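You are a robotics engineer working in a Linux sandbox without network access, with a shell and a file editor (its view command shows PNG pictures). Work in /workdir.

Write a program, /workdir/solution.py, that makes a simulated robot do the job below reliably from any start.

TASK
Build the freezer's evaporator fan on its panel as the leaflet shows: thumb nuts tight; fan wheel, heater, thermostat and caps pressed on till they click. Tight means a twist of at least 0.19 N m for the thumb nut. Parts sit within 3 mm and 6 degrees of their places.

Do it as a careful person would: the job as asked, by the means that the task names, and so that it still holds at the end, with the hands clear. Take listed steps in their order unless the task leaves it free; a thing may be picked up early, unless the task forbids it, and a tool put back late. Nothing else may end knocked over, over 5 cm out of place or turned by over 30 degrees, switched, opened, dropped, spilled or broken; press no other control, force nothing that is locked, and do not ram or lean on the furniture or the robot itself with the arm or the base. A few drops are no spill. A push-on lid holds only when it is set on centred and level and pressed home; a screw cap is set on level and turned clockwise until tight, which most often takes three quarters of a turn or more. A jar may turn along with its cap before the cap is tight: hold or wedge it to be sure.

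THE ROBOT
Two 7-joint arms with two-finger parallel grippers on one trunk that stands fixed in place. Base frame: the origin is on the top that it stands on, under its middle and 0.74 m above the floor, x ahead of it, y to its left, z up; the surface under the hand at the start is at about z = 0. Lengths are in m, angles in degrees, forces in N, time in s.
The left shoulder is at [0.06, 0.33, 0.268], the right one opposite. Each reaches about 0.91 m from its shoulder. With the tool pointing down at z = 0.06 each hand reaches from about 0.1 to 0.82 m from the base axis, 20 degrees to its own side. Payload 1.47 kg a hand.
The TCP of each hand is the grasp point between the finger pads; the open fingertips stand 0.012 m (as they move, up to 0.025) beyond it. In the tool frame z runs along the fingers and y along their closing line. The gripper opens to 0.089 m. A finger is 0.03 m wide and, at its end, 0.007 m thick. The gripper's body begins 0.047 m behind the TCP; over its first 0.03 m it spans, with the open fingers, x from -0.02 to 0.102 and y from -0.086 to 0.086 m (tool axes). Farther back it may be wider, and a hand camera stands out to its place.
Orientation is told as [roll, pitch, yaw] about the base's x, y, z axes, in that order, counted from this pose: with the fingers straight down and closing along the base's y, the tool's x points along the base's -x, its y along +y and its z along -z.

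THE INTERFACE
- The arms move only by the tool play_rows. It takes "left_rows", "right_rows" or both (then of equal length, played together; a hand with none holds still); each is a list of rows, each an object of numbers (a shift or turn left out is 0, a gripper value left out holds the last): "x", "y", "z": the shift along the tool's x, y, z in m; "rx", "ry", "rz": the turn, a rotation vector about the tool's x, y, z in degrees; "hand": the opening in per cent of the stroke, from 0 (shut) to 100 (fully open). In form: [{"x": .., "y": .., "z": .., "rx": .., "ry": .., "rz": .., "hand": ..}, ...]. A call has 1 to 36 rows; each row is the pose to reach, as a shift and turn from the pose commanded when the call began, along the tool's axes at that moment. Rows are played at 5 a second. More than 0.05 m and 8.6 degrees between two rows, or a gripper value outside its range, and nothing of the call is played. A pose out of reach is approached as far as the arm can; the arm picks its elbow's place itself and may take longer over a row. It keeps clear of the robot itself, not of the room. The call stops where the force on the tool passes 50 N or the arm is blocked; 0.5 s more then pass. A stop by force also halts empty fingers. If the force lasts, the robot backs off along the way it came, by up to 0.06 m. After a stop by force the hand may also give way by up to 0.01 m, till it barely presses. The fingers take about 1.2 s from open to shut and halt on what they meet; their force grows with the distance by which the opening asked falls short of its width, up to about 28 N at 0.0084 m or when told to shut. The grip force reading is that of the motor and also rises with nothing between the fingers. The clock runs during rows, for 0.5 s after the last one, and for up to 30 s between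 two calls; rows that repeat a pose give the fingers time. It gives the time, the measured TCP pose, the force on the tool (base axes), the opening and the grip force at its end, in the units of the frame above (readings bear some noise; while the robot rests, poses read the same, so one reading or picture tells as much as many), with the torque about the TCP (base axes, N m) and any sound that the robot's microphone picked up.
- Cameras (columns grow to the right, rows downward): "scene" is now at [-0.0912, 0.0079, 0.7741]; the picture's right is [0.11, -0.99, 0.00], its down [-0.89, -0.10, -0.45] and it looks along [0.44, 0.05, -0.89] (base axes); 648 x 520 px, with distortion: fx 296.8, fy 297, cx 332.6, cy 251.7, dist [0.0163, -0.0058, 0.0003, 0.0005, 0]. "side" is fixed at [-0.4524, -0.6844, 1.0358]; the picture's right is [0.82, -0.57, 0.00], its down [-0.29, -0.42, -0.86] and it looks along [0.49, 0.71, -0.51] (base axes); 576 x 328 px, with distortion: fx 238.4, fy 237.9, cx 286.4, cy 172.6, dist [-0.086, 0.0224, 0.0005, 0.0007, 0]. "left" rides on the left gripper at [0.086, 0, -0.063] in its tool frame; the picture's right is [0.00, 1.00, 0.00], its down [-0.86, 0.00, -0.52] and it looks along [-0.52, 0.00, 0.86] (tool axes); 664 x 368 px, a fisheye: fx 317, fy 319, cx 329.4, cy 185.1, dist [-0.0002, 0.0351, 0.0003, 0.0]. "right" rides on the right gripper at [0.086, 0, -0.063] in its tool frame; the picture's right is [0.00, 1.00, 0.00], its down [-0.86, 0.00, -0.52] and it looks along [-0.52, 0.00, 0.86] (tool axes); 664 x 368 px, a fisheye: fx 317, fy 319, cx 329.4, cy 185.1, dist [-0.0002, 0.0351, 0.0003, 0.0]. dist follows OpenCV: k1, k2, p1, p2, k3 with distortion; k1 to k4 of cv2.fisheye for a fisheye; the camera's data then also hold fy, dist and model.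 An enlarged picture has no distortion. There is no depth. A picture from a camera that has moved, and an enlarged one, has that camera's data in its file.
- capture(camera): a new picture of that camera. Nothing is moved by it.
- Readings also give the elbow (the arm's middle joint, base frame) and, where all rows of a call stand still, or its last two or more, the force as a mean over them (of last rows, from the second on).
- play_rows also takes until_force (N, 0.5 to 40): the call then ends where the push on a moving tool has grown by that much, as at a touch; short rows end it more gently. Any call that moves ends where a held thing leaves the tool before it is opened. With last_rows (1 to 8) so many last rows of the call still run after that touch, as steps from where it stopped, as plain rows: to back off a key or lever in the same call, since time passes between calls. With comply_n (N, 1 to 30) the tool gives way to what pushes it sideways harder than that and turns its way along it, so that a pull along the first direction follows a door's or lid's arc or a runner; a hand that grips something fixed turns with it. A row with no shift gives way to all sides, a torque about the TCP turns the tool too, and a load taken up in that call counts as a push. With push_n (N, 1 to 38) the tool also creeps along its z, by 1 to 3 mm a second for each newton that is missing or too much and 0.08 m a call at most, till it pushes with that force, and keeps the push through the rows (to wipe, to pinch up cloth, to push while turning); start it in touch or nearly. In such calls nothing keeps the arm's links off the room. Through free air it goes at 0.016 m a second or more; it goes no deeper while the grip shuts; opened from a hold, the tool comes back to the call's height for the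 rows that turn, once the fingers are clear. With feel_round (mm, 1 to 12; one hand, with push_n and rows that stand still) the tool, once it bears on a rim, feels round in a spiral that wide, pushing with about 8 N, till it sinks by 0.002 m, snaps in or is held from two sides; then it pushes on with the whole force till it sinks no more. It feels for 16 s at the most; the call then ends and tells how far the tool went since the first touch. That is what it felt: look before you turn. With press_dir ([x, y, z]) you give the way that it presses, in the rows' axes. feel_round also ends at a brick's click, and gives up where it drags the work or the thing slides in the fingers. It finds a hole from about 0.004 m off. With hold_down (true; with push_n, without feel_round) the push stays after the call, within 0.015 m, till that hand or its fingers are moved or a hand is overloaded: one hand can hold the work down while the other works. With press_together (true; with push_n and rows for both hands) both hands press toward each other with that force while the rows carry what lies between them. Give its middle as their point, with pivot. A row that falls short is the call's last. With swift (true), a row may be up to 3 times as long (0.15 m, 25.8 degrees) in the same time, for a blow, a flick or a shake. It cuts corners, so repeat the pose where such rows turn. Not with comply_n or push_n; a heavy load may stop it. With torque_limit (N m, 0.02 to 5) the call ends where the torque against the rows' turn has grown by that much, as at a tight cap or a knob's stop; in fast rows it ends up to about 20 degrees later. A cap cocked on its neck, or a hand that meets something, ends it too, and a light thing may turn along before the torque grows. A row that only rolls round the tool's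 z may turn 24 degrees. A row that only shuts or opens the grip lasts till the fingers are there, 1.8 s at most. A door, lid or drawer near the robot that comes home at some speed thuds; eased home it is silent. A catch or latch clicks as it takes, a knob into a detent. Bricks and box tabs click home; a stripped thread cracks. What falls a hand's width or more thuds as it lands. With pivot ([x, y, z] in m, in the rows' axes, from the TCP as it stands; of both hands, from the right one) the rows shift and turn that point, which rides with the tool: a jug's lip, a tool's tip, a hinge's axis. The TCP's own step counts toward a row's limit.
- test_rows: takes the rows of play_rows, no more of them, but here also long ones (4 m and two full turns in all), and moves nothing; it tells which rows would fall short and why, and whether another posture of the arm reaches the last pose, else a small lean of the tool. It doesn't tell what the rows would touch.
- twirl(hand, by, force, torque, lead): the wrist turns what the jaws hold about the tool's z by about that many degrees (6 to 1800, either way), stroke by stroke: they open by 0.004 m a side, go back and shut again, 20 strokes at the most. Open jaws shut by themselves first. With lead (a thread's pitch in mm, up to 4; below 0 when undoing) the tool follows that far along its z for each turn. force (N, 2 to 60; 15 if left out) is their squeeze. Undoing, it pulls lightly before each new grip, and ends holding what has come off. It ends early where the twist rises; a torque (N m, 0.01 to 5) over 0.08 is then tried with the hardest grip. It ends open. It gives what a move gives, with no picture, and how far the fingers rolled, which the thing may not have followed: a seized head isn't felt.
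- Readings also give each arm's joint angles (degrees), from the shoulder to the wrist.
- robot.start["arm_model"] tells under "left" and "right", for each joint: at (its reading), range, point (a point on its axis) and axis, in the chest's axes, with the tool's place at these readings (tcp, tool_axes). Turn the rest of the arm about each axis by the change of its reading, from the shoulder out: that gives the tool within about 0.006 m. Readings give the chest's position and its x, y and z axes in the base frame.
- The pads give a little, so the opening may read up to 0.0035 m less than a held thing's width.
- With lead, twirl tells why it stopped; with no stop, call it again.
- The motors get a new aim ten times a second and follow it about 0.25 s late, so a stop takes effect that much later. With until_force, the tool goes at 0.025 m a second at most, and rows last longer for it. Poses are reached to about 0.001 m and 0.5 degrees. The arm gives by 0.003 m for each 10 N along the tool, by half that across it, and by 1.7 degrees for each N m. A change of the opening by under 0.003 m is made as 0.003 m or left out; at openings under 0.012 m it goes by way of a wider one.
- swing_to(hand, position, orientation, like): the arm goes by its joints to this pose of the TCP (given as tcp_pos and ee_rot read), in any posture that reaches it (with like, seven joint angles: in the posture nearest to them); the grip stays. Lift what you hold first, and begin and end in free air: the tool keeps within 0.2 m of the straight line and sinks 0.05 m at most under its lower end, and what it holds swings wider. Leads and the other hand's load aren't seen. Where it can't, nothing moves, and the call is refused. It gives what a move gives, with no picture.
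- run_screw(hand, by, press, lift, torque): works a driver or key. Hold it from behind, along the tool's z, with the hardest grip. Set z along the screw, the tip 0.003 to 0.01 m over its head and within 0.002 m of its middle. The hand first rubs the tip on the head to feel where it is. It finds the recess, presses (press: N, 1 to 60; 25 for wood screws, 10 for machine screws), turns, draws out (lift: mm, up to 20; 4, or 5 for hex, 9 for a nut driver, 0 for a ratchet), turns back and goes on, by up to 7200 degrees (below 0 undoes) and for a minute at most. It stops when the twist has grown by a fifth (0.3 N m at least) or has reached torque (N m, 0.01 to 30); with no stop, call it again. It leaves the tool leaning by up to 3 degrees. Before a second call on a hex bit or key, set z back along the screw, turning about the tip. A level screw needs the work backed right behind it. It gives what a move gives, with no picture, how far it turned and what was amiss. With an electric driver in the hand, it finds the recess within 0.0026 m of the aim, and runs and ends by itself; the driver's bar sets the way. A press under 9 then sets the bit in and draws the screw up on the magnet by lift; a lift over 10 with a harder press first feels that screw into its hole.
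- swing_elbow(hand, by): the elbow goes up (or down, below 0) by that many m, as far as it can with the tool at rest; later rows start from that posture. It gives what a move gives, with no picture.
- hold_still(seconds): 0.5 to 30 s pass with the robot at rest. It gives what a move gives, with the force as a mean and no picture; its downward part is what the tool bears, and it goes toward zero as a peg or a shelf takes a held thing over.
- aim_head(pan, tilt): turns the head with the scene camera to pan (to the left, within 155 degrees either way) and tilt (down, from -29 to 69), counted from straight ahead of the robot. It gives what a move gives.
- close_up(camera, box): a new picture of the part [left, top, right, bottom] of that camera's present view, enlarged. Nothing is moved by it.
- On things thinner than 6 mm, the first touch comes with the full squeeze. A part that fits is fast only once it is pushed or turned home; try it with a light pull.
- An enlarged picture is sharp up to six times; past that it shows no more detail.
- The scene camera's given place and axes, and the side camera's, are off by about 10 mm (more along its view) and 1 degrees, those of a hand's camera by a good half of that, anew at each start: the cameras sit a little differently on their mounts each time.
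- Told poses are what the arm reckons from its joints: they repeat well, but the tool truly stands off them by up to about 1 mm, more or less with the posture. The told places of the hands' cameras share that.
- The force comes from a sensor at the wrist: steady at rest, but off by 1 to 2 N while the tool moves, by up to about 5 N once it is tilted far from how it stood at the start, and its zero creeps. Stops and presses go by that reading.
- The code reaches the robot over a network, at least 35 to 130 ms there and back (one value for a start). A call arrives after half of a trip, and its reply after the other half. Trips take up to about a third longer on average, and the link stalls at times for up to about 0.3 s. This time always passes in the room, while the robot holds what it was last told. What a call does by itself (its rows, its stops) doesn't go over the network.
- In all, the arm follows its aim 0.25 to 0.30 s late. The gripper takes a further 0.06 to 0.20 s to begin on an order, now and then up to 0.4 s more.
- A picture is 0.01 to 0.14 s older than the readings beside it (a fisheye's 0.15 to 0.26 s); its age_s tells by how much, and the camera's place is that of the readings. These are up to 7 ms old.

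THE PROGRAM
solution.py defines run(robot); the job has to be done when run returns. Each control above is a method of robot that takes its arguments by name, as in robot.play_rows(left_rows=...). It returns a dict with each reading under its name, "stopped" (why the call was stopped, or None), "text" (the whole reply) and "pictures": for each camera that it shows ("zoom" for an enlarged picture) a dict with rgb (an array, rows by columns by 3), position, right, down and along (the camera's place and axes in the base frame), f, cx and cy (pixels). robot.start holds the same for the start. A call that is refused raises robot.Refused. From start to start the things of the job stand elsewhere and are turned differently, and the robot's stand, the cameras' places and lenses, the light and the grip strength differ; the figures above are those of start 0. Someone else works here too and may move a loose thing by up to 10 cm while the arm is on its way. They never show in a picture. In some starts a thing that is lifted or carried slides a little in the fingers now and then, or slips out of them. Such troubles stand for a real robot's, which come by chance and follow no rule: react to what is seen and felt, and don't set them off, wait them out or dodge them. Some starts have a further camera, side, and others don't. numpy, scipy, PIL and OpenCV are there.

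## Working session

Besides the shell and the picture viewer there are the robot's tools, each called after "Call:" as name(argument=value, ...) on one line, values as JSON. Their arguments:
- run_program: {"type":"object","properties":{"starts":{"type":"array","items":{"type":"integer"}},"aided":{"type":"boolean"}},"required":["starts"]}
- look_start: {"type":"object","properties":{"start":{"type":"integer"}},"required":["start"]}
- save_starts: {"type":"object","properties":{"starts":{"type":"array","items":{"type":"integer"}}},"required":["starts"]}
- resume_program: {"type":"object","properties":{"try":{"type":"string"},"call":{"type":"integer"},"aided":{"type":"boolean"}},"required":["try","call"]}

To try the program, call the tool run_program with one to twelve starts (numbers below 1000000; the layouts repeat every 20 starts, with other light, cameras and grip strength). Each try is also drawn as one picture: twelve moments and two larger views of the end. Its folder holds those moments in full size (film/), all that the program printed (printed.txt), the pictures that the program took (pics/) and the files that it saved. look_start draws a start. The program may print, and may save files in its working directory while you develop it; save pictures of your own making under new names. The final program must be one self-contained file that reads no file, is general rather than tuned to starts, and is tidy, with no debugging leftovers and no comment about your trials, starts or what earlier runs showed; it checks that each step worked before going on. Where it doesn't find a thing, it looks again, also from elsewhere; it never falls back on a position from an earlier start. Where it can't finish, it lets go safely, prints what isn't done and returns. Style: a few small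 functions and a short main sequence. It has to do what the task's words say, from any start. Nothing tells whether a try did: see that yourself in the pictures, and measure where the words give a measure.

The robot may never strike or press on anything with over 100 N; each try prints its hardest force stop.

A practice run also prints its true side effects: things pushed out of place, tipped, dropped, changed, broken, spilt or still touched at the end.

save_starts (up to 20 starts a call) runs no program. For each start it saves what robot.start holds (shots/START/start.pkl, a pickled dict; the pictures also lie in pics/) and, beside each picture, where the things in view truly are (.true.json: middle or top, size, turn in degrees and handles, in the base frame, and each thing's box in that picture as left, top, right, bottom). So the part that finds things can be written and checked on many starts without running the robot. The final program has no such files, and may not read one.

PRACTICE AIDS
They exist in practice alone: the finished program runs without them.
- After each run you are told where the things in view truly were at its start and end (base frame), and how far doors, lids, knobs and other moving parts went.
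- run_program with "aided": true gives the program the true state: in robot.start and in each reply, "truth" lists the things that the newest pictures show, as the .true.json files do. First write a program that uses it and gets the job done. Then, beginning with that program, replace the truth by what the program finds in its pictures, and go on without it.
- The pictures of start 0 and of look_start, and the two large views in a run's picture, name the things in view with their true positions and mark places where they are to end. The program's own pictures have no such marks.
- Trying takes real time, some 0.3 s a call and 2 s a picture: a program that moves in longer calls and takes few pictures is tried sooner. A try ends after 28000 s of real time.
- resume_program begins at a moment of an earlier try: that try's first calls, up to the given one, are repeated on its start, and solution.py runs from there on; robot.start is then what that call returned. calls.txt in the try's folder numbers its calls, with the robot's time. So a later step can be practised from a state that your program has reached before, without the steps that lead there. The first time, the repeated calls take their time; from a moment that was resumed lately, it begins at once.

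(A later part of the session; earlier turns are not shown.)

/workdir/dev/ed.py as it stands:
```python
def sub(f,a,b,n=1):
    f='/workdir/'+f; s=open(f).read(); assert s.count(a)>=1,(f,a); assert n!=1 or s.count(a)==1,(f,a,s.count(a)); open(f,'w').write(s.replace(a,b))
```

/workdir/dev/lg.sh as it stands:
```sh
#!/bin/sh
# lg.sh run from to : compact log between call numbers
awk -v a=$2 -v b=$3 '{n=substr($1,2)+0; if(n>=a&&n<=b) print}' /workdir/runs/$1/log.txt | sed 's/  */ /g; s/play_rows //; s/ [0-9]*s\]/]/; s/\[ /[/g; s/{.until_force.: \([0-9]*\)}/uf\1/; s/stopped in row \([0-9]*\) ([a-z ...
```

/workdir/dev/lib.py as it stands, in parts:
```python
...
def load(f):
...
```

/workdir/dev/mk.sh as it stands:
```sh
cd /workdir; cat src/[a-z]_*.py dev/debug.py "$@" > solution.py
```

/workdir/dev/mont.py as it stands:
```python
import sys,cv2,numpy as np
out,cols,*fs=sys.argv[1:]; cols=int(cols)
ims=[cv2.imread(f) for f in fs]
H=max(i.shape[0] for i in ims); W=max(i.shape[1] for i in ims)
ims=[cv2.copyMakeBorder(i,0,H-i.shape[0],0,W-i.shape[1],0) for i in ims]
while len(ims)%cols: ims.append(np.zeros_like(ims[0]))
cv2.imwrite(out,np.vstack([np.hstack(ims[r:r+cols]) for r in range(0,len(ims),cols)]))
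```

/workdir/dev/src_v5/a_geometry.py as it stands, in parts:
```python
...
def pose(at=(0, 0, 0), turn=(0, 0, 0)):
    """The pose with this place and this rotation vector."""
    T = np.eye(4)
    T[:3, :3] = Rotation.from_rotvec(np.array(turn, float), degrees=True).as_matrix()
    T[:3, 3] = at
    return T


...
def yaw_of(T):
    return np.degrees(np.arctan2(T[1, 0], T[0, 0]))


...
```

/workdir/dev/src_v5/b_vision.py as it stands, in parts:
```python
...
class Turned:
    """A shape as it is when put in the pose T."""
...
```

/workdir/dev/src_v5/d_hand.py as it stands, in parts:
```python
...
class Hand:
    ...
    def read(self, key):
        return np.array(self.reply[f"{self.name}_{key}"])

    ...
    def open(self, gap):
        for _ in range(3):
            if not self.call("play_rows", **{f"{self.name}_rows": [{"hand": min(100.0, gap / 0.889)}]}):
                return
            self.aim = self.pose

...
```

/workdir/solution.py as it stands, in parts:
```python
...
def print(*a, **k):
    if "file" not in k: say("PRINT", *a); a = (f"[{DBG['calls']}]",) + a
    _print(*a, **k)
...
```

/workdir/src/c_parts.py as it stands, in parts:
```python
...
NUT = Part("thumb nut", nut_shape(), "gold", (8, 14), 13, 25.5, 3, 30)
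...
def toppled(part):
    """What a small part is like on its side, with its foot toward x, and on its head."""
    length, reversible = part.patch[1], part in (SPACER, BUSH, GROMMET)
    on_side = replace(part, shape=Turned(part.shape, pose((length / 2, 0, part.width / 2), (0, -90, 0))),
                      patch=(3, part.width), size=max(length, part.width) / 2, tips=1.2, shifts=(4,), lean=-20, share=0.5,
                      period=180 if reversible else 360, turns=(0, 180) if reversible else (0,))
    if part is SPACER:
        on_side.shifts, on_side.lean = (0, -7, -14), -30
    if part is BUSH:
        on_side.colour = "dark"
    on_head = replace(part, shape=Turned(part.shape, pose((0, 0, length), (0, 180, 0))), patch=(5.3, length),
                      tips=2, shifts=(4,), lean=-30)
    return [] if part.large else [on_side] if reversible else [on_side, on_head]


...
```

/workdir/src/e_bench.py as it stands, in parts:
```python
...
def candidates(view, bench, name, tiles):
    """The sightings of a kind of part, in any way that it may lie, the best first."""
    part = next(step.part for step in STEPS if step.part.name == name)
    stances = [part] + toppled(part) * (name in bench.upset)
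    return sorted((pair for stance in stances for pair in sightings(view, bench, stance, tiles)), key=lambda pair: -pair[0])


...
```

View /workdir/viz/a.png

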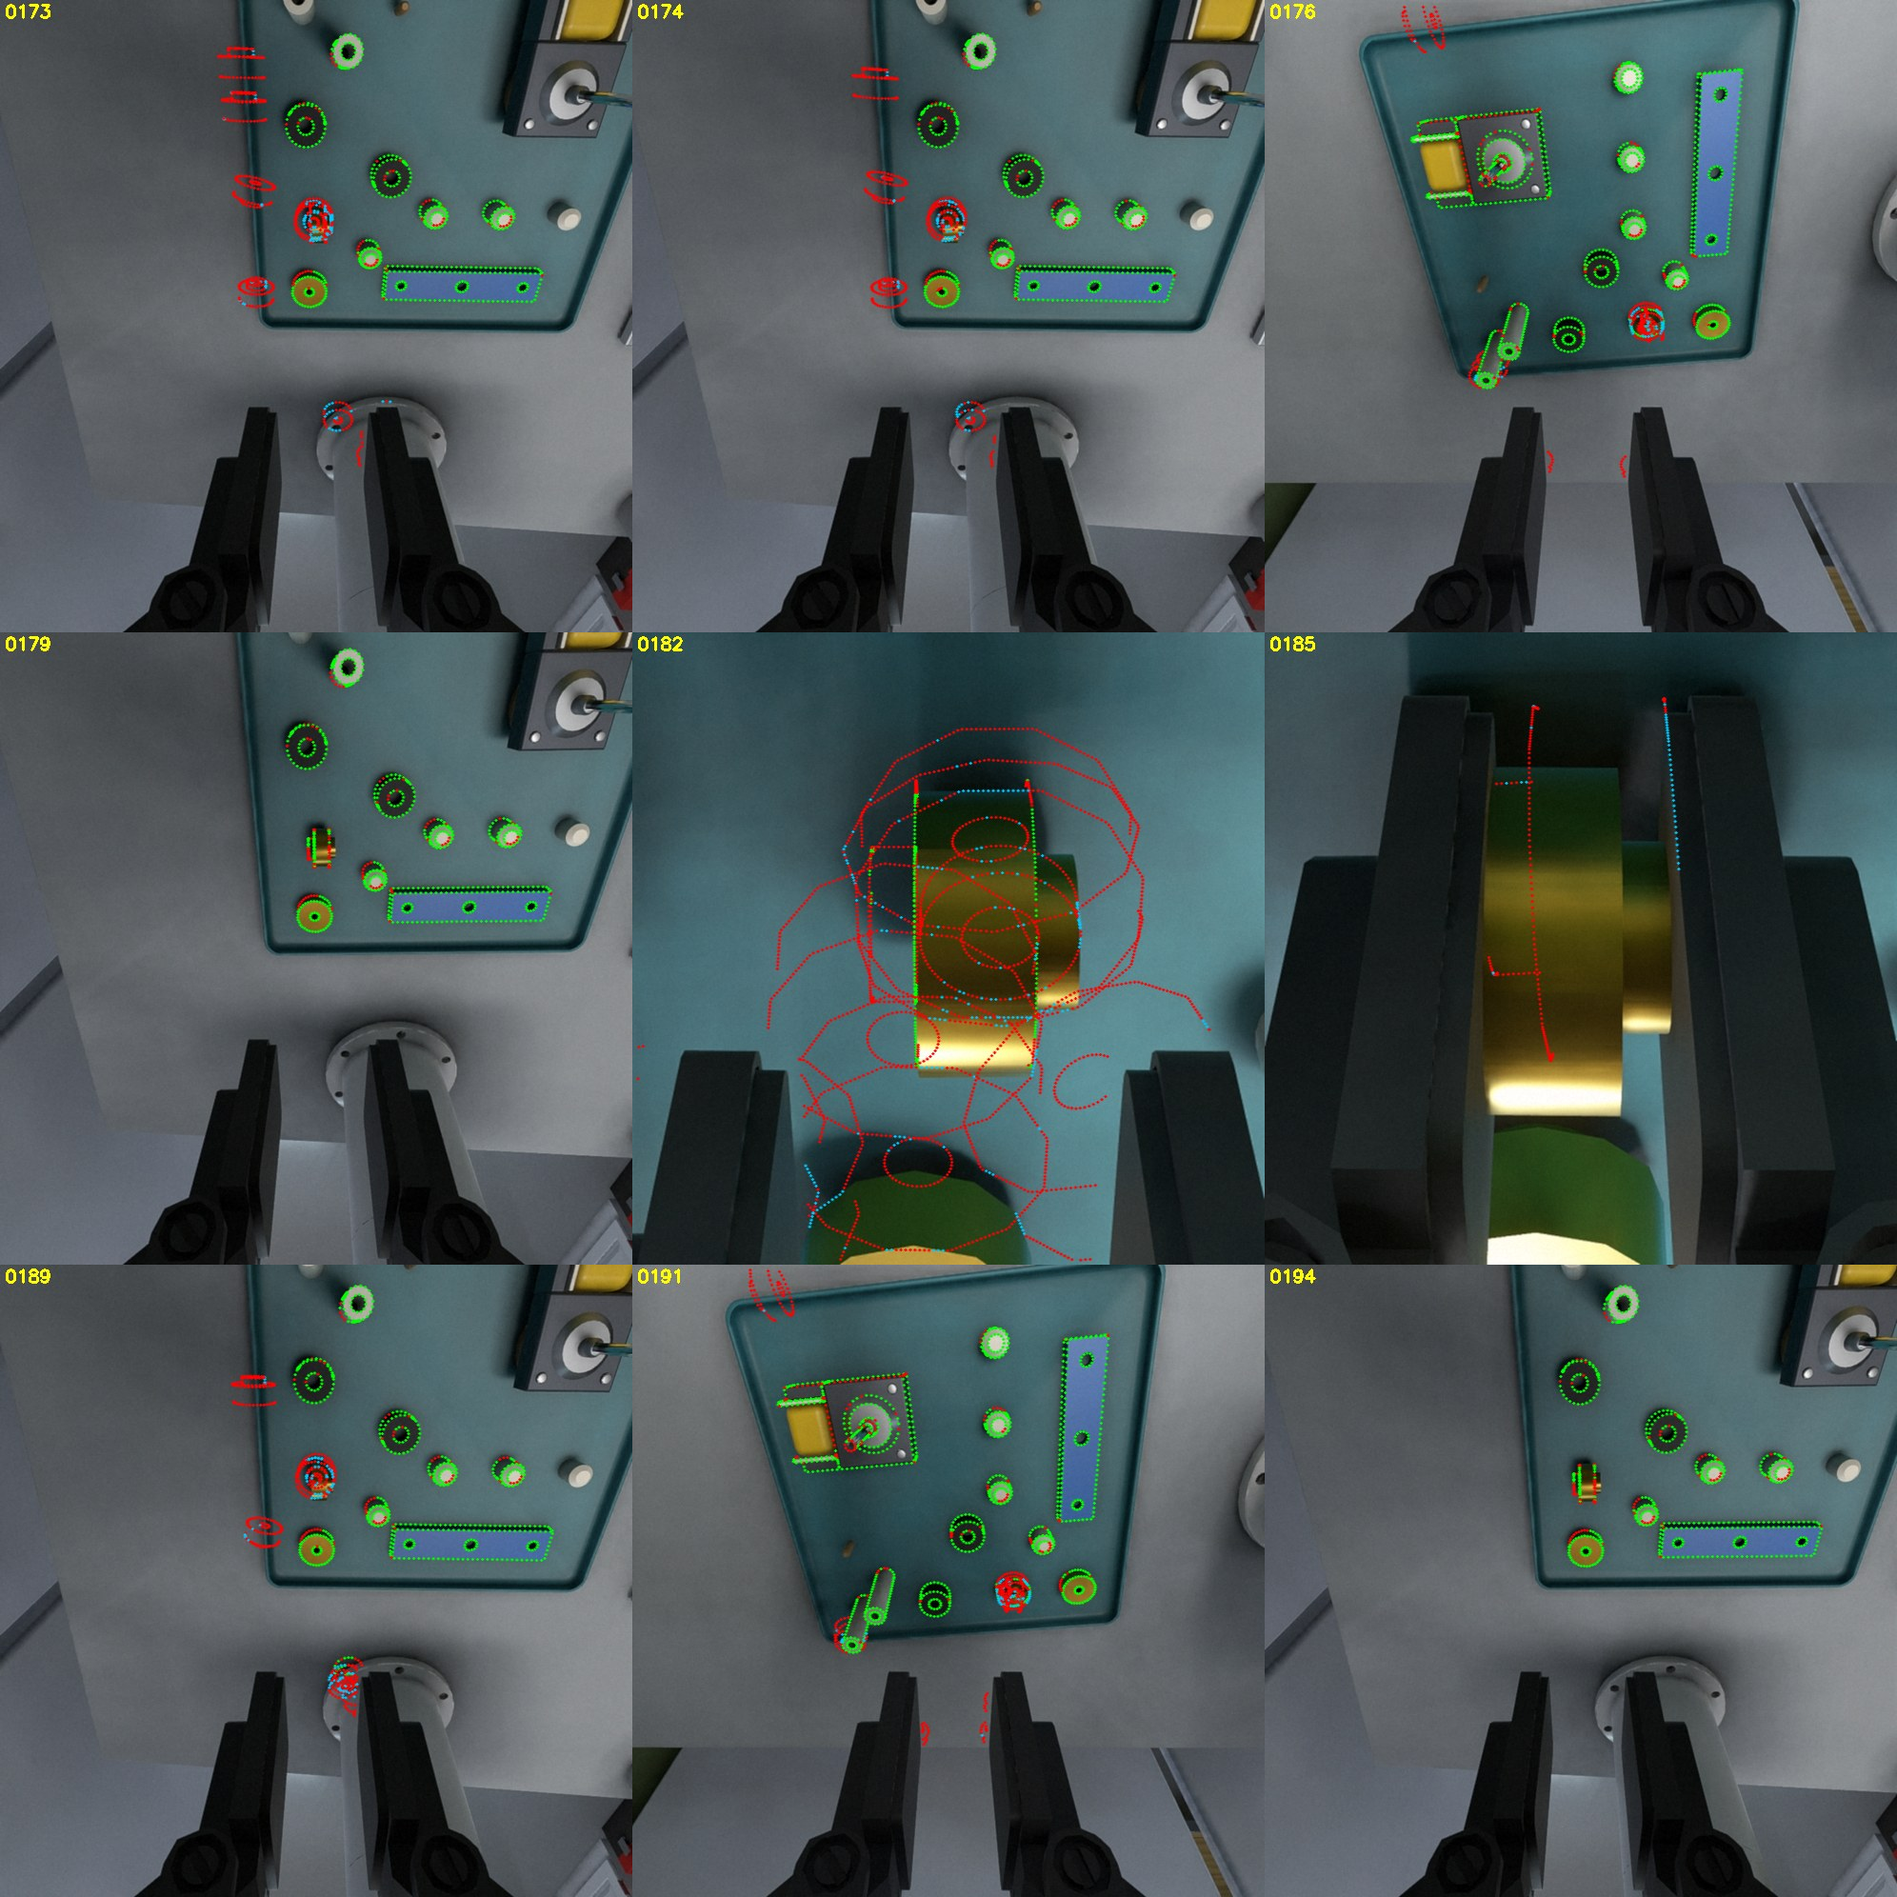

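```bash
cd /workdir; cat > /tmp/e9.py <<'EOF'
exec(open('dev/ed.py').read())
sub('src/c_parts.py','''    on_side = replace(part, shape=Turned(part.shape, pose((length / 2, 0, part.width / 2), (0, -90, 0))),
''','''    middle = 9 if part is NUT else length / 2
    on_side = replace(part, shape=Turned(part.shape, pose((middle, 0, part.width / 2), (0, -90, 0))),
''')
EOF
python3 /tmp/e9.py; cat > /tmp/t5.py <<'EOF'
__name__='x'; exec(open('/tmp/t1.py').read())
for r,ns,at in (('033_start5',range(163,204),(282,419)),('032_start5',range(159,242),(283,418))):
  for n in ns:
    f=f'runs/{r}/v{n:04d}.pkl'
    if not os.path.exists(f): continue
    v=load(f); b=v.bench; b.upset={NUT.name}; b.failed=[]
    b.loose=[t for t in b.loose if np.hypot(*(t.pose[:2,3]-at))>15]
    if v.held: continue
    sightings=_s
    c=candidates(v,b,NUT.name,[np.array(at)])
    print(f,round(v.tool[2,3]),[f"{s:.2f} {t.part.lean} {np.round(t.pose[:2,3])} {yaw_of(t.pose):.0f}" for s,t in c[:3]])
EOF
python3 /tmp/t5.py
```

```text
runs/033_start5/v0163.pkl 245 ['0.76 -20 [282. 414.] 94', '0.66 -20 [282. 414.] -85']
runs/033_start5/v0166.pkl 245 []
runs/033_start5/v0169.pkl 70 ['0.76 -20 [283. 415.] -84', '0.67 -20 [283. 415.] 96']
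runs/033_start5/v0173.pkl 245 []
runs/033_start5/v0174.pkl 245 []
runs/033_start5/v0176.pkl 245 ['0.76 -20 [282. 414.] 94', '0.69 -20 [282. 414.] -85']
runs/033_start5/v0179.pkl 245 []
runs/033_start5/v0182.pkl 70 ['0.81 -20 [283. 416.] -84', '0.73 -20 [283. 416.] 96']
runs/033_start5/v0189.pkl 245 []
runs/033_start5/v0191.pkl 245 ['0.72 -20 [282. 419.] 94', '0.56 -20 [282. 419.] -86']
runs/033_start5/v0194.pkl 245 []
runs/033_start5/v0197.pkl 71 ['0.76 -20 [285. 420.] -84', '0.63 -20 [289. 420.] 95']
runs/032_start5/v0159.pkl 245 ['0.76 -20 [283. 414.] 108', '0.68 -20 [284. 414.] -73']
runs/032_start5/v0162.pkl 245 ['0.68 -20 [284. 415.] -72', '0.66 -20 [284. 415.] 108']
runs/032_start5/v0165.pkl 74 ['0.83 -20 [284. 415.] -70', '0.78 -20 [283. 416.] 110']
runs/032_start5/v0169.pkl 245 []
runs/032_start5/v0172.pkl 71 ['0.83 -20 [284. 415.] -70', '0.68 -20 [284. 415.] 109']
runs/032_start5/v0186.pkl 245 []
runs/032_start5/v0188.pkl 245 []
runs/032_start5/v0190.pkl 245 []
runs/032_start5/v0192.pkl 244 []
runs/032_start5/v0194.pkl 245 ['0.77 -20 [283. 420.] 7', '0.71 -20 [283. 420.] -173']
runs/032_start5/v0197.pkl 245 ['0.62 -20 [283. 422.] 4', '0.52 -20 [283. 422.] -176']
runs/032_start5/v0200.pkl 70 ['0.91 -20 [282. 422.] 4', '0.72 -20 [282. 422.] -176']
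runs/032_start5/v0202.pkl 246 ['0.57 -20 [282. 427.] 4']
runs/032_start5/v0205.pkl 245 ['0.59 -20 [282. 422.] 4', '0.51 -20 [282. 424.] -177']
runs/032_start5/v0208.pkl 72 ['0.88 -20 [283. 422.] 5', '0.66 -20 [283. 422.] -175']
runs/032_start5/v0222.pkl 245 []
runs/032_start5/v0224.pkl 245 []
runs/032_start5/v0226.pkl 245 []
runs/032_start5/v0228.pkl 245 []
runs/032_start5/v0230.pkl 245 ['0.83 -20 [282. 417.] 169', '0.70 -20 [282. 418.] -11', '0.66 0 [281. 418.] 13']
runs/032_start5/v0233.pkl 245 ['0.65 -20 [283. 422.] -11']
runs/032_start5/v0236.pkl 70 ['0.68 -20 [283. 423.] -11', '0.67 -20 [283. 421.] 169']
```

```bash
cd /workdir; cp -r src dev/src_v6; sh dev/mk.sh dev/e9.py
```

```text
(no output)
```

Call:
run_program(starts=[27,20,23,24,25,26,29,30,32,33,34,35])

```text
start 27: the program ran to its end; ended at 1510 s after 792 calls; force stops 0; side effects: none; picture: runs/034_start27/film.png
truly, at the start (base frame, m): fan panel middle [0.337, 0.034, 0.073], turned -169.0 degrees; motor bush middle [0.322, 0.446, 0.011], turned -83.0 degrees; motor bush middle [0.329, 0.388, 0.011], turned -83.0 degrees; fan motor middle [0.373, 0.308, 0.053], turned -83.0 degrees; long spacer middle [0.381, 0.455, 0.032], turned -83.0 degrees; long spacer middle [0.388, 0.4, 0.032], turned -83.0 degrees; motor strap middle [0.227, 0.315, 0.009], turned -83.0 degrees; fan guard middle [0.426, -0.24, 0.012], turned -90.0 degrees; red grommet middle [0.402, -0.336, 0.01], turned -91.0 degrees; red grommet middle [0.407, -0.139, 0.006], turned 94.0 degrees; red grommet middle [0.278, -0.397, 0.01], turned 128.0 degrees; red grommet middle [0.261, -0.305, 0.01], turned 8.0 degrees; thumb nut middle [0.265, 0.435, 0.011], turned -83.0 degrees; thumb nut middle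 [0.209, 0.429, 0.011], turned -83.0 degrees; evaporator fan wheel middle [0.27, -0.214, 0.019], turned -90.0 degrees; push cap middle [0.278, 0.351, 0.014], turned -83.0 degrees
truly, at the end (base frame, m): fan panel middle [0.337, 0.034, 0.073], turned -169.0 degrees; motor bush middle [0.392, 0.045, 0.061], turned 180.0 degrees; motor bush middle [0.392, 0.045, 0.019], turned -92.0 degrees; fan motor middle [0.395, 0.032, 0.063], turned -169.0 degrees; long spacer middle [0.347, 0.036, 0.04], turned 179.0 degrees; long spacer middle [0.437, 0.053, 0.04], turned -172.0 degrees; motor strap middle [0.392, 0.044, 0.073], turned -169.0 degrees; fan guard middle [0.391, 0.045, 0.136], turned -79.0 degrees; red grommet middle [0.466, -0.006, 0.122], turned -112.0 degrees; red grommet middle [0.317, 0.096, 0.122], turned 126.0 degrees; red grommet middle [0.341, -0.03, 0.122], turned 163.0 degrees; red grommet middle [0.442, 0.12, 0.122], turned -152.0 degrees; thumb nut middle [0.437, 0.053, 0.084], turned 166.0 degrees; thumb nut middle [0.346, 0.036, 0.084], turned -41.0 degrees; evaporator fan wheel middle [0.392, 0.046, 0.108], turned -79.0 degrees; push cap middle [0.466, -0.006, 0.142], turned 107.0 degrees
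[293] thumb nut: the fingers missed the part
[530] grommet: things no longer lie as they did
[791] The fan is built.

start 20: the program ran to its end; ended at 1432 s after 767 calls; force stops 0; side effects: none; picture: runs/034_start20/film.png
truly, at the start (base frame, m): fan panel middle [0.262, 0.03, 0.073], turned 167.0 degrees; motor bush middle [0.341, 0.46, 0.011], turned -89.0 degrees; motor bush middle [0.343, 0.402, 0.011], turned -89.0 degrees; fan motor middle [0.379, 0.318, 0.053], turned -89.0 degrees; long spacer middle [0.401, 0.463, 0.032], turned -89.0 degrees; long spacer middle [0.403, 0.408, 0.032], turned -89.0 degrees; motor strap middle [0.234, 0.339, 0.009], turned -89.0 degrees; fan guard middle [0.426, -0.24, 0.012], turned -90.0 degrees; red grommet middle [0.41, -0.338, 0.01], turned 13.0 degrees; red grommet middle [0.311, -0.341, 0.01], turned -90.0 degrees; red grommet middle [0.238, -0.292, 0.01], turned 40.0 degrees; red grommet middle [0.249, -0.36, 0.01], turned 146.0 degrees; thumb nut middle [0.283, 0.455, 0.011], turned -89.0 degrees; thumb nut middle [0.227, 0.454, 0.011], turned -89.0 degrees; evaporator fan wheel middle [0.27, -0.214, 0.019], turned -90.0 degrees; push cap middle [0.288, 0.37, 0.014], turned -89.0 degrees
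truly, at the end (base frame, m): fan panel middle [0.262, 0.03, 0.073], turned 167.0 degrees; motor bush middle [0.317, 0.018, 0.061], turned 165.0 degrees; motor bush middle [0.316, 0.018, 0.019], turned -171.0 degrees; fan motor middle [0.313, 0.004, 0.063], turned 167.0 degrees; long spacer middle [0.271, 0.028, 0.04], turned 167.0 degrees; long spacer middle [0.361, 0.006, 0.04], turned 168.0 degrees; motor strap middle [0.316, 0.017, 0.073], turned 167.0 degrees; fan guard middle [0.315, 0.017, 0.136], turned -103.0 degrees; red grommet middle [0.363, -0.06, 0.122], turned -7.0 degrees; red grommet middle [0.393, 0.065, 0.122], turned -63.0 degrees; red grommet middle [0.239, -0.03, 0.122], turned 7.0 degrees; thumb nut middle [0.361, 0.007, 0.084], turned 143.0 degrees; thumb nut middle [0.271, 0.028, 0.084], turned -41.0 degrees; evaporator fan wheel middle [0.317, 0.018, 0.108], turned -103.0 degrees; push cap middle [0.363, -0.06, 0.142], turned 157.0 degrees; push cap middle [0.268, 0.094, 0.142], turned 179.0 degrees
[161] bush: the fingers missed the part
[766] The fan is built.

start 23: the program ran to its end; ended at 1431 s after 779 calls; force stops 0; side effects: none; picture: runs/034_start23/film.png
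truly, at the start (base frame, m): fan panel middle [0.294, 0.031, 0.073], turned -87.0 degrees; motor bush middle [0.312, 0.434, 0.011], turned -81.0 degrees; motor bush middle [0.321, 0.377, 0.011], turned -81.0 degrees; fan motor middle [0.367, 0.298, 0.053], turned -81.0 degrees; long spacer middle [0.371, 0.445, 0.032], turned -81.0 degrees; long spacer middle [0.379, 0.39, 0.032], turned -81.0 degrees; motor strap middle [0.221, 0.301, 0.009], turned -81.0 degrees; fan guard middle [0.376, -0.24, 0.012], turned -90.0 degrees; red grommet middle [0.251, -0.379, 0.01], turned -62.0 degrees; red grommet middle [0.238, -0.332, 0.01], turned -115.0 degrees; red grommet middle [0.221, -0.298, 0.01], turned -90.0 degrees; red grommet middle [0.184, -0.296, 0.01], turned 157.0 degrees; thumb nut middle [0.255, 0.422, 0.011], turned -81.0 degrees; thumb nut middle [0.2, 0.414, 0.011], turned -81.0 degrees; evaporator fan wheel middle [0.22, -0.214, 0.019], turned -90.0 degrees; push cap middle [0.271, 0.339, 0.014], turned -81.0 degrees
truly, at the end (base frame, m): fan panel middle [0.294, 0.031, 0.073], turned -87.0 degrees; motor bush middle [0.292, 0.087, 0.061], turned 111.0 degrees; motor bush middle [0.291, 0.087, 0.019], turned 151.0 degrees; fan motor middle [0.306, 0.087, 0.063], turned -88.0 degrees; long spacer middle [0.294, 0.04, 0.04], turned -78.0 degrees; long spacer middle [0.288, 0.132, 0.04], turned -108.0 degrees; motor strap middle [0.291, 0.086, 0.073], turned 93.0 degrees; fan guard middle [0.291, 0.086, 0.136], turned 3.0 degrees; red grommet middle [0.231, 0.018, 0.122], turned 165.0 degrees; red grommet middle [0.224, 0.146, 0.122], turned 78.0 degrees; red grommet middle [0.351, 0.155, 0.122], turned 171.0 degrees; red grommet middle [0.359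, 0.027, 0.122], turned 150.0 degrees; thumb nut middle [0.294, 0.04, 0.084], turned 62.0 degrees; thumb nut middle [0.288, 0.132, 0.084], turned 22.0 degrees; evaporator fan wheel middle [0.291, 0.087, 0.108], turned 93.0 degrees; push cap middle [0.351, 0.154, 0.142], turned -169.0 degrees
[778] The fan is built.

start 24: the program ran to its end; ended at 1585 s after 807 calls; force stops 0; side effects: none; picture: runs/034_start24/film.png
truly, at the start (base frame, m): fan panel middle [0.384, 0.032, 0.073], turned -78.0 degrees; motor bush middle [0.325, 0.436, 0.011], turned -90.0 degrees; motor bush middle [0.325, 0.378, 0.011], turned -90.0 degrees; fan motor middle [0.359, 0.294, 0.053], turned -90.0 degrees; long spacer middle [0.385, 0.439, 0.032], turned -90.0 degrees; long spacer middle [0.385, 0.384, 0.032], turned -90.0 degrees; motor strap middle [0.215, 0.318, 0.009], turned -90.0 degrees; fan guard middle [0.426, -0.24, 0.012], turned -90.0 degrees; red grommet middle [0.308, -0.38, 0.01], turned 131.0 degrees; red grommet middle [0.396, -0.347, 0.01], turned 144.0 degrees; red grommet middle [0.238, -0.317, 0.01], turned 81.0 degrees; red grommet middle [0.271, -0.341, 0.01], turned -90.0 degrees; thumb nut middle [0.267, 0.433, 0.011], turned -90.0 degrees; thumb nut middle [0.211, 0.433, 0.011], turned -90.0 degrees; evaporator fan wheel middle [0.27, -0.214, 0.019], turned -90.0 degrees; push cap middle [0.27, 0.348, 0.014], turned -90.0 degrees
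truly, at the end (base frame, m): fan panel middle [0.384, 0.032, 0.073], turned -78.0 degrees; motor bush middle [0.374, 0.086, 0.061], turned 121.0 degrees; motor bush middle [0.373, 0.086, 0.019], turned -52.0 degrees; fan motor middle [0.387, 0.089, 0.063], turned -79.0 degrees; long spacer middle [0.382, 0.04, 0.04], turned -141.0 degrees; long spacer middle [0.364, 0.13, 0.04], turned -138.0 degrees; motor strap middle [0.373, 0.086, 0.073], turned 101.0 degrees; fan guard middle [0.373, 0.086, 0.136], turned 11.0 degrees; red grommet middle [0.297, 0.136, 0.122], turned -76.0 degrees; red grommet middle [0.448, 0.036, 0.122], turned -97.0 degrees; thumb nut middle [0.364, 0.131, 0.084], turned 47.0 degrees; thumb nut middle [0.382, 0.041, 0.084], turned 15.0 degrees; evaporator fan wheel middle [0.373, 0.086, 0.108], turned -78.0 degrees; push cap middle [0.423, 0.161, 0.142], turned -164.0 degrees; push cap middle [0.323, 0.01, 0.142], turned 52.0 degrees; push cap middle [0.448, 0.036, 0.142], turned 162.0 degrees
[291] thumb nut: things no longer lie as they did
[294] thumb nut: things no longer lie as they did
[297] thumb nut: things no longer lie as they did
[303] thumb nut: the arm can't get there
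[806] The fan is built.

start 25: the program ran to its end; ended at 1675 s after 899 calls; force stops 0; side effects: none; picture: runs/034_start25/film.png
truly, at the start (base frame, m): fan panel middle [0.356, 0.07, 0.073], turned -176.0 degrees; motor bush middle [0.343, 0.432, 0.011], turned -84.0 degrees; motor bush middle [0.349, 0.374, 0.011], turned -84.0 degrees; fan motor middle [0.391, 0.293, 0.053], turned -84.0 degrees; long spacer middle [0.403, 0.44, 0.032], turned -84.0 degrees; long spacer middle [0.408, 0.385, 0.032], turned -84.0 degrees; motor strap middle [0.245, 0.304, 0.009], turned -84.0 degrees; fan guard middle [0.426, -0.24, 0.012], turned -90.0 degrees; red grommet middle [0.277, -0.288, 0.01], turned 59.0 degrees; red grommet middle [0.237, -0.339, 0.01], turned 177.0 degrees; red grommet middle [0.368, -0.345, 0.01], turned 121.0 degrees; red grommet middle [0.271, -0.341, 0.01], turned -90.0 degrees; thumb nut middle [0.286, 0.423, 0.011], turned -84.0 degrees; thumb nut middle [0.23, 0.418, 0.011], turned -84.0 degrees; evaporator fan wheel middle [0.27, -0.214, 0.019], turned -90.0 degrees; push cap middle [0.297, 0.339, 0.014], turned -84.0 degrees
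truly, at the end (base frame, m): fan panel middle [0.356, 0.07, 0.073], turned -176.0 degrees; motor bush middle [0.412, 0.075, 0.061], turned 170.0 degrees; motor bush middle [0.412, 0.074, 0.019], turned -60.0 degrees; fan motor middle [0.413, 0.061, 0.063], turned -176.0 degrees; long spacer middle [0.366, 0.071, 0.04], turned -171.0 degrees; long spacer middle [0.457, 0.077, 0.04], turned -40.0 degrees; motor strap middle [0.412, 0.073, 0.073], turned -176.0 degrees; fan guard middle [0.411, 0.074, 0.136], turned -86.0 degrees; red grommet middle [0.48, 0.015, 0.122], turned 133.0 degrees; red grommet middle [0.352, 0.006, 0.122], turned 141.0 degrees; red grommet middle [0.471, 0.143, 0.122], turned 157.0 degrees; red grommet middle [0.343, 0.133, 0.122], turned -156.0 degrees; thumb nut middle [0.457, 0.077, 0.084], turned -143.0 degrees; thumb nut middle [0.365, 0.071, 0.084], turned -86.0 degrees; evaporator fan wheel middle [0.412, 0.075, 0.108], turned -85.0 degrees; push cap middle [0.48, 0.014, 0.142], turned -71.0 degrees
[280] thumb nut: things no longer lie as they did
[283] thumb nut: things no longer lie as they did
[286] thumb nut: things no longer lie as they did
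[292] thumb nut: the arm can't get there
[594] grommet: the part slipped out of the fingers
[611] grommet: the part is not on its seat
[654] grommet: the part slipped out of the fingers
[671] grommet: the part is not on its seat
[898] The fan is built.

start 26: the program ran to its end; ended at 1396 s after 724 calls; force stops 0; side effects: none; picture: runs/034_start26/film.png
truly, at the start (base frame, m): fan panel middle [0.326, 0.041, 0.073], turned 153.0 degrees; motor bush middle [0.384, 0.437, 0.011], turned -98.0 degrees; motor bush middle [0.376, 0.38, 0.011], turned -98.0 degrees; fan motor middle [0.397, 0.291, 0.053], turned -98.0 degrees; long spacer middle [0.444, 0.431, 0.032], turned -98.0 degrees; long spacer middle [0.436, 0.376, 0.032], turned -98.0 degrees; motor strap middle [0.258, 0.337, 0.009], turned -98.0 degrees; fan guard middle [0.424, -0.224, 0.012], turned -90.0 degrees; red grommet middle [0.347, -0.321, 0.01], turned 125.0 degrees; red grommet middle [0.314, -0.359, 0.01], turned -103.0 degrees; red grommet middle [0.326, -0.273, 0.01], turned -76.0 degrees; red grommet middle [0.398, -0.326, 0.01], turned 19.0 degrees; thumb nut middle [0.327, 0.443, 0.011], turned -98.0 degrees; thumb nut middle [0.271, 0.451, 0.011], turned -98.0 degrees; evaporator fan wheel middle [0.268, -0.197, 0.019], turned -90.0 degrees; push cap middle [0.317, 0.359, 0.014], turned -98.0 degrees
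truly, at the end (base frame, m): fan panel middle [0.326, 0.041, 0.073], turned 153.0 degrees; motor bush middle [0.376, 0.017, 0.061], turned -175.0 degrees; motor bush middle [0.376, 0.016, 0.019], turned -147.0 degrees; fan motor middle [0.37, 0.004, 0.063], turned 153.0 degrees; long spacer middle [0.334, 0.036, 0.04], turned 164.0 degrees; long spacer middle [0.416, -0.006, 0.04], turned -126.0 degrees; motor strap middle [0.376, 0.015, 0.073], turned 153.0 degrees; fan guard middle [0.375, 0.016, 0.136], turned -117.0 degrees; red grommet middle [0.289, -0.011, 0.122], turned -160.0 degrees; red grommet middle [0.461, 0.043, 0.122], turned 68.0 degrees; thumb nut middle [0.416, -0.006, 0.084], turned 152.0 degrees; thumb nut middle [0.334, 0.037, 0.084], turned 127.0 degrees; evaporator fan wheel middle [0.376, 0.016, 0.108], turned -117.0 degrees; push cap middle [0.403, -0.071, 0.142], turned 135.0 degrees; push cap middle [0.348, 0.102, 0.142], turned -106.0 degrees; push cap middle [0.289, -0.012, 0.142], turned -126.0 degrees
[229] thumb nut: the part is not where it was
[283] thumb nut: things no longer lie as they did
[723] The fan is built.

start 29: the program ran to its end; ended at 1470 s after 798 calls; force stops 0; side effects: none; picture: runs/034_start29/film.png
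truly, at the start (base frame, m): fan panel middle [0.222, 0.06, 0.073], turned 169.0 degrees; motor bush middle [0.31, 0.442, 0.011], turned -84.0 degrees; motor bush middle [0.316, 0.385, 0.011], turned -84.0 degrees; fan motor middle [0.359, 0.304, 0.053], turned -84.0 degrees; long spacer middle [0.37, 0.451, 0.032], turned -84.0 degrees; long spacer middle [0.375, 0.396, 0.032], turned -84.0 degrees; motor strap middle [0.213, 0.314, 0.009], turned -84.0 degrees; fan guard middle [0.376, -0.24, 0.012], turned -90.0 degrees; red grommet middle [0.19, -0.302, 0.01], turned -2.0 degrees; red grommet middle [0.278, -0.323, 0.01], turned -4.0 degrees; red grommet middle [0.238, -0.296, 0.01], turned -113.0 degrees; red grommet middle [0.35, -0.34, 0.01], turned 17.0 degrees; thumb nut middle [0.253, 0.433, 0.011], turned -84.0 degrees; thumb nut middle [0.197, 0.428, 0.011], turned -84.0 degrees; evaporator fan wheel middle [0.22, -0.214, 0.019], turned -90.0 degrees; push cap middle [0.265, 0.349, 0.014], turned -84.0 degrees
truly, at the end (base frame, m): fan panel middle [0.222, 0.06, 0.073], turned 169.0 degrees; motor bush middle [0.277, 0.05, 0.061], turned 155.0 degrees; motor bush middle [0.277, 0.05, 0.019], turned -98.0 degrees; fan motor middle [0.274, 0.037, 0.063], turned 168.0 degrees; long spacer middle [0.231, 0.059, 0.04], turned 174.0 degrees; long spacer middle [0.322, 0.041, 0.04], turned -116.0 degrees; motor strap middle [0.277, 0.049, 0.073], turned 169.0 degrees; fan guard middle [0.276, 0.05, 0.136], turned -101.0 degrees; red grommet middle [0.201, 0.0, 0.122], turned 147.0 degrees; thumb nut middle [0.231, 0.059, 0.084], turned -42.0 degrees; thumb nut middle [0.321, 0.04, 0.084], turned 54.0 degrees; evaporator fan wheel middle [0.277,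 0.05, 0.108], turned 78.0 degrees; push cap middle [0.326, -0.026, 0.142], turned 115.0 degrees; push cap middle [0.226, 0.125, 0.142], turned -85.0 degrees; push cap middle [0.201, -0.001, 0.142], turned 65.0 degrees; push cap middle [0.352, 0.1, 0.142], turned 134.0 degrees
[797] The fan is built.

start 30: the program ran to its end; ended at 1592 s after 800 calls; force stops 0; side effects: none; picture: runs/034_start30/film.png
truly, at the start (base frame, m): fan panel middle [0.335, 0.023, 0.073], turned -86.0 degrees; motor bush middle [0.367, 0.425, 0.011], turned -83.0 degrees; motor bush middle [0.374, 0.368, 0.011], turned -83.0 degrees; fan motor middle [0.419, 0.288, 0.053], turned -83.0 degrees; long spacer middle [0.426, 0.435, 0.032], turned -83.0 degrees; long spacer middle [0.433, 0.38, 0.032], turned -83.0 degrees; motor strap middle [0.273, 0.295, 0.009], turned -83.0 degrees; fan guard middle [0.426, -0.24, 0.012], turned -90.0 degrees; red grommet middle [0.305, -0.384, 0.01], turned -23.0 degrees; red grommet middle [0.408, -0.342, 0.01], turned 29.0 degrees; red grommet middle [0.234, -0.321, 0.01], turned -93.0 degrees; red grommet middle [0.356, -0.341, 0.01], turned -142.0 degrees; thumb nut middle [0.31, 0.415, 0.011], turned -83.0 degrees; thumb nut middle [0.254, 0.408, 0.011], turned -83.0 degrees; evaporator fan wheel middle [0.27, -0.214, 0.019], turned -90.0 degrees; push cap middle [0.323, 0.331, 0.014], turned -83.0 degrees
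truly, at the end (base frame, m): fan panel middle [0.335, 0.023, 0.073], turned -86.0 degrees; motor bush middle [0.331, 0.078, 0.061], turned 122.0 degrees; motor bush middle [0.331, 0.078, 0.019], turned -28.0 degrees; fan motor middle [0.346, 0.079, 0.063], turned -86.0 degrees; long spacer middle [0.334, 0.031, 0.04], turned -138.0 degrees; long spacer middle [0.327, 0.123, 0.04], turned -48.0 degrees; motor strap middle [0.331, 0.078, 0.073], turned -85.0 degrees; fan guard middle [0.331, 0.077, 0.136], turned 4.0 degrees; red grommet middle [0.271, 0.009, 0.122], turned -148.0 degrees; red grommet middle [0.262, 0.136, 0.122], turned 147.0 degrees; red grommet middle [0.4, 0.019, 0.122], turned -109.0 degrees; red grommet middle [0.39, 0.147, 0.122], turned -137.0 degrees; thumb nut middle [0.327, 0.123, 0.084], turned 35.0 degrees; thumb nut middle [0.334, 0.032, 0.084], turned -18.0 degrees; evaporator fan wheel middle [0.332, 0.078, 0.108], turned -86.0 degrees; push cap middle [0.272, 0.009, 0.142], turned 73.0 degrees
[187] strap: the part is not where it was
[196] strap: the fingers did not get to the part
[205] strap: the fingers did not get to the part
[220] strap: the fingers did not get to the part
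[230] strap: the fingers did not get to the part
[239] strap: the fingers did not get to the part
[248] strap: the fingers did not get to the part
[342] thumb nut: things no longer lie as they did
[799] The fan is built.

start 32: the program ran to its end; ended at 1464 s after 778 calls; force stops 0; side effects: none; picture: runs/034_start32/film.png
truly, at the start (base frame, m): fan panel middle [0.295, 0.033, 0.073], turned -87.0 degrees; motor bush middle [0.367, 0.449, 0.011], turned -88.0 degrees; motor bush middle [0.369, 0.391, 0.011], turned -88.0 degrees; fan motor middle [0.405, 0.307, 0.053], turned -88.0 degrees; long spacer middle [0.427, 0.453, 0.032], turned -88.0 degrees; long spacer middle [0.428, 0.398, 0.032], turned -88.0 degrees; motor strap middle [0.26, 0.328, 0.009], turned -88.0 degrees; fan guard middle [0.426, -0.24, 0.012], turned -90.0 degrees; red grommet middle [0.298, -0.38, 0.01], turned -107.0 degrees; red grommet middle [0.346, -0.336, 0.01], turned 57.0 degrees; red grommet middle [0.248, -0.289, 0.01], turned -69.0 degrees; red grommet middle [0.252, -0.345, 0.01], turned -35.0 degrees; thumb nut middle [0.309, 0.445, 0.011], turned -88.0 degrees; thumb nut middle [0.253, 0.443, 0.011], turned -88.0 degrees; evaporator fan wheel middle [0.27, -0.214, 0.019], turned -90.0 degrees; push cap middle [0.314, 0.36, 0.014], turned -88.0 degrees
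truly, at the end (base frame, m): fan panel middle [0.295, 0.033, 0.073], turned -87.0 degrees; motor bush middle [0.293, 0.088, 0.061], turned 114.0 degrees; motor bush middle [0.293, 0.088, 0.019], turned -16.0 degrees; fan motor middle [0.307, 0.089, 0.063], turned -88.0 degrees; long spacer middle [0.295, 0.042, 0.04], turned -146.0 degrees; long spacer middle [0.291, 0.134, 0.04], turned -120.0 degrees; motor strap middle [0.293, 0.088, 0.073], turned 93.0 degrees; fan guard middle [0.292, 0.088, 0.136], turned 3.0 degrees; red grommet middle [0.359, 0.028, 0.122], turned -30.0 degrees; red grommet middle [0.232, 0.021, 0.122], turned 140.0 degrees; thumb nut middle [0.29, 0.134, 0.084], turned -176.0 degrees; thumb nut middle [0.295, 0.042, 0.084], turned -28.0 degrees; evaporator fan wheel middle [0.293, 0.088, 0.108], turned 3.0 degrees; push cap middle [0.354, 0.155, 0.142], turned -117.0 degrees; push cap middle [0.231, 0.021, 0.142], turned -145.0 degrees; push cap middle [0.359, 0.027, 0.142], turned -26.0 degrees
[553] grommet: the part slipped out of the fingers
[570] grommet: the part is not on its seat
[777] The fan is built.

start 33: the program ran to its end; ended at 1430 s after 758 calls; force stops 0; side effects: none; picture: runs/034_start33/film.png
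truly, at the start (base frame, m): fan panel middle [0.346, 0.052, 0.073], turned 178.0 degrees; motor bush middle [0.332, 0.443, 0.011], turned -82.0 degrees; motor bush middle [0.339, 0.385, 0.011], turned -82.0 degrees; fan motor middle [0.384, 0.305, 0.053], turned -82.0 degrees; long spacer middle [0.391, 0.453, 0.032], turned -82.0 degrees; long spacer middle [0.398, 0.398, 0.032], turned -82.0 degrees; motor strap middle [0.238, 0.311, 0.009], turned -82.0 degrees; fan guard middle [0.426, -0.24, 0.012], turned -90.0 degrees; red grommet middle [0.311, -0.298, 0.01], turned -90.0 degrees; red grommet middle [0.269, -0.128, 0.006], turned -89.0 degrees; red grommet middle [0.271, -0.298, 0.01], turned -90.0 degrees; red grommet middle [0.271, -0.341, 0.01], turned -90.0 degrees; thumb nut middle [0.275, 0.432, 0.011], turned -82.0 degrees; thumb nut middle [0.219, 0.425, 0.011], turned -82.0 degrees; evaporator fan wheel middle [0.257, -0.214, 0.019], turned -94.0 degrees; push cap middle [0.289, 0.348, 0.014], turned -82.0 degrees
truly, at the end (base frame, m): fan panel middle [0.346, 0.053, 0.073], turned 178.0 degrees; motor bush middle [0.402, 0.051, 0.061], turned 166.0 degrees; motor bush middle [0.402, 0.051, 0.019], turned -98.0 degrees; fan motor middle [0.402, 0.038, 0.063], turned 178.0 degrees; long spacer middle [0.355, 0.052, 0.04], turned 156.0 degrees; long spacer middle [0.447, 0.049, 0.04], turned 176.0 degrees; motor strap middle [0.402, 0.051, 0.073], turned 178.0 degrees; fan guard middle [0.401, 0.051, 0.136], turned -92.0 degrees; red grommet middle [0.335, -0.011, 0.122], turned 151.0 degrees; thumb nut middle [0.355, 0.052, 0.084], turned 5.0 degrees; thumb nut middle [0.447, 0.049, 0.084], turned 1.0 degrees; evaporator fan wheel middle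 [0.402, 0.052, 0.108], turned -92.0 degrees; push cap middle [0.463, -0.015, 0.142], turned 114.0 degrees; push cap middle [0.339, 0.117, 0.142], turned 25.0 degrees; push cap middle [0.335, -0.011, 0.142], turned -117.0 degrees; push cap middle [0.467, 0.113, 0.142], turned 174.0 degrees
[547] grommet: things no longer lie as they did
[757] The fan is built.

start 34: the program ran to its end; ended at 1440 s after 771 calls; force stops 0; side effects: none; picture: runs/034_start34/film.png
truly, at the start (base frame, m): fan panel middle [0.25, 0.065, 0.073], turned 178.0 degrees; motor bush middle [0.359, 0.415, 0.011], turned -89.0 degrees; motor bush middle [0.36, 0.357, 0.011], turned -89.0 degrees; fan motor middle [0.397, 0.273, 0.053], turned -88.0 degrees; long spacer middle [0.419, 0.419, 0.032], turned -89.0 degrees; long spacer middle [0.42, 0.364, 0.032], turned -89.0 degrees; motor strap middle [0.252, 0.294, 0.009], turned -89.0 degrees; fan guard middle [0.426, -0.24, 0.012], turned -90.0 degrees; red grommet middle [0.251, -0.307, 0.01], turned -66.0 degrees; red grommet middle [0.36, -0.119, 0.006], turned -148.0 degrees; red grommet middle [0.238, -0.347, 0.01], turned 108.0 degrees; red grommet middle [0.408, -0.139, 0.006], turned 63.0 degrees; thumb nut middle [0.301, 0.411, 0.011], turned -89.0 degrees; thumb nut middle [0.245, 0.409, 0.011], turned -89.0 degrees; evaporator fan wheel middle [0.27, -0.214, 0.019], turned -90.0 degrees; push cap middle [0.306, 0.326, 0.014], turned -89.0 degrees
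truly, at the end (base frame, m): fan panel middle [0.25, 0.066, 0.073], turned 179.0 degrees; motor bush middle [0.306, 0.065, 0.061], turned 161.0 degrees; motor bush middle [0.305, 0.065, 0.019], turned -110.0 degrees; fan motor middle [0.305, 0.051, 0.063], turned 179.0 degrees; long spacer middle [0.259, 0.065, 0.04], turned -170.0 degrees; long spacer middle [0.351, 0.063, 0.04], turned -180.0 degrees; motor strap middle [0.305, 0.064, 0.073], turned 179.0 degrees; fan guard middle [0.304, 0.064, 0.136], turned -91.0 degrees; red grommet middle [0.371, 0.127, 0.122], turned 61.0 degrees; red grommet middle [0.242, 0.13, 0.122], turned -129.0 degrees; red grommet middle [0.368, -0.002, 0.122], turned -104.0 degrees; red grommet middle [0.239, 0.002, 0.122], turned 126.0 degrees; thumb nut middle [0.351, 0.063, 0.084], turned 153.0 degrees; thumb nut middle [0.259, 0.065, 0.084], turned -121.0 degrees; evaporator fan wheel middle [0.305, 0.065, 0.108], turned -91.0 degrees; push cap middle [0.367, -0.001, 0.142], turned -59.0 degrees
[727] cap: the part is not where it was
[770] The fan is built.

start 35: the program ran to its end; ended at 1402 s after 735 calls; force stops 0; side effects: none; picture: runs/034_start35/film.png
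truly, at the start (base frame, m): fan panel middle [0.286, -0.011, 0.073], turned 169.0 degrees; motor bush middle [0.367, 0.448, 0.011], turned -99.0 degrees; motor bush middle [0.359, 0.39, 0.011], turned -99.0 degrees; fan motor middle [0.38, 0.301, 0.053], turned -99.0 degrees; long spacer middle [0.427, 0.441, 0.032], turned -99.0 degrees; long spacer middle [0.419, 0.386, 0.032], turned -99.0 degrees; motor strap middle [0.241, 0.347, 0.009], turned -99.0 degrees; fan guard middle [0.426, -0.24, 0.012], turned -90.0 degrees; red grommet middle [0.314, -0.378, 0.01], turned -92.0 degrees; red grommet middle [0.412, -0.35, 0.01], turned 9.0 degrees; red grommet middle [0.271, -0.298, 0.01], turned -90.0 degrees; red grommet middle [0.271, -0.341, 0.01], turned -90.0 degrees; thumb nut middle [0.31, 0.453, 0.011], turned -99.0 degrees; thumb nut middle [0.254, 0.462, 0.011], turned -99.0 degrees; evaporator fan wheel middle [0.27, -0.214, 0.019], turned -90.0 degrees; push cap middle [0.3, 0.369, 0.014], turned -99.0 degrees
truly, at the end (base frame, m): fan panel middle [0.287, -0.01, 0.073], turned 169.0 degrees; motor bush middle [0.342, -0.02, 0.061], turned 152.0 degrees; motor bush middle [0.341, -0.02, 0.019], turned -139.0 degrees; fan motor middle [0.339, -0.034, 0.063], turned 170.0 degrees; long spacer middle [0.295, -0.013, 0.04], turned 161.0 degrees; long spacer middle [0.386, -0.029, 0.04], turned 161.0 degrees; motor strap middle [0.341, -0.021, 0.073], turned 169.0 degrees; fan guard middle [0.341, -0.021, 0.136], turned -11.0 degrees; red grommet middle [0.29, 0.054, 0.122], turned 97.0 degrees; red grommet middle [0.266, -0.071, 0.122], turned -131.0 degrees; red grommet middle [0.415, 0.031, 0.122], turned 46.0 degrees; red grommet middle [0.392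, -0.095, 0.122], turned 19.0 degrees; thumb nut middle [0.386, -0.029, 0.084], turned 147.0 degrees; thumb nut middle [0.295, -0.012, 0.084], turned -126.0 degrees; evaporator fan wheel middle [0.342, -0.02, 0.108], turned -100.0 degrees; push cap middle [0.392, -0.095, 0.142], turned 151.0 degrees
[388] heater: the fingers did not get to the part
[734] The fan is built.
```

```bash
cd /workdir; sh dev/lg.sh 034_start24 286 312 170 | grep -v "fit .* 0\.[0-3]\|swing_to.*\[[-0-9]* -60 \|fit cap" | head -60; python3 dev/mont.py viz/a.png 3 $(ls runs/034_start24/v029*.jpg runs/034_start24/v030*.jpg| head -6)
```

```text
[289] swing_to [211.5 434.3 245.2] [0.0, -0.2, 0.8] F [0.0, 0.3, -0.2] gap 38.9 [15 -35 -30 141 162 -71 -4]
[290] CROWD 16
[291] PRINT thumb nut: things no longer lie as they did
[292] swing_to [209.8 434.1 245. ] [0.0, -0.2, -2.6] F [0.1, 0.1, -0.2] gap 38.9 [14 -35 -30 141 162 -71 -8]
[293] CROWD 22
[294] PRINT thumb nut: things no longer lie as they did
[295] swing_to [209.9 434.2 245. ] [0.0, -0.2, -4.9] F [-0.2, 0.2, -0.1] gap 38.9 [15 -35 -30 141 162 -71 -9]
[296] CROWD 26
[297] PRINT thumb nut: things no longer lie as they did
[303] swing_to [239.5 520. 299.4] [-0.1, 0.2, 179.9] F [0.5, 0.2, -0.8] gap 38.9 [-48 -44 1 142 1 82 -47]
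[303] PRINT thumb nut: the arm can't get there
[309] swing_to [210.8 433.7 245. ] [-0.1, 0.0, 4.7] F [0.3, -0.1, -0.1] gap 38.9 [15 -35 -30 141 163 -71 0]
[310] CROWD 26
[312] [211. 433.9 245.1] [-0.1, 0.1, 4.7] F [-0.2, 0.0, -0.3] gap 34.7 ls: cannot access 'runs/034_start24/v030*.jpg': No such file or directory
```

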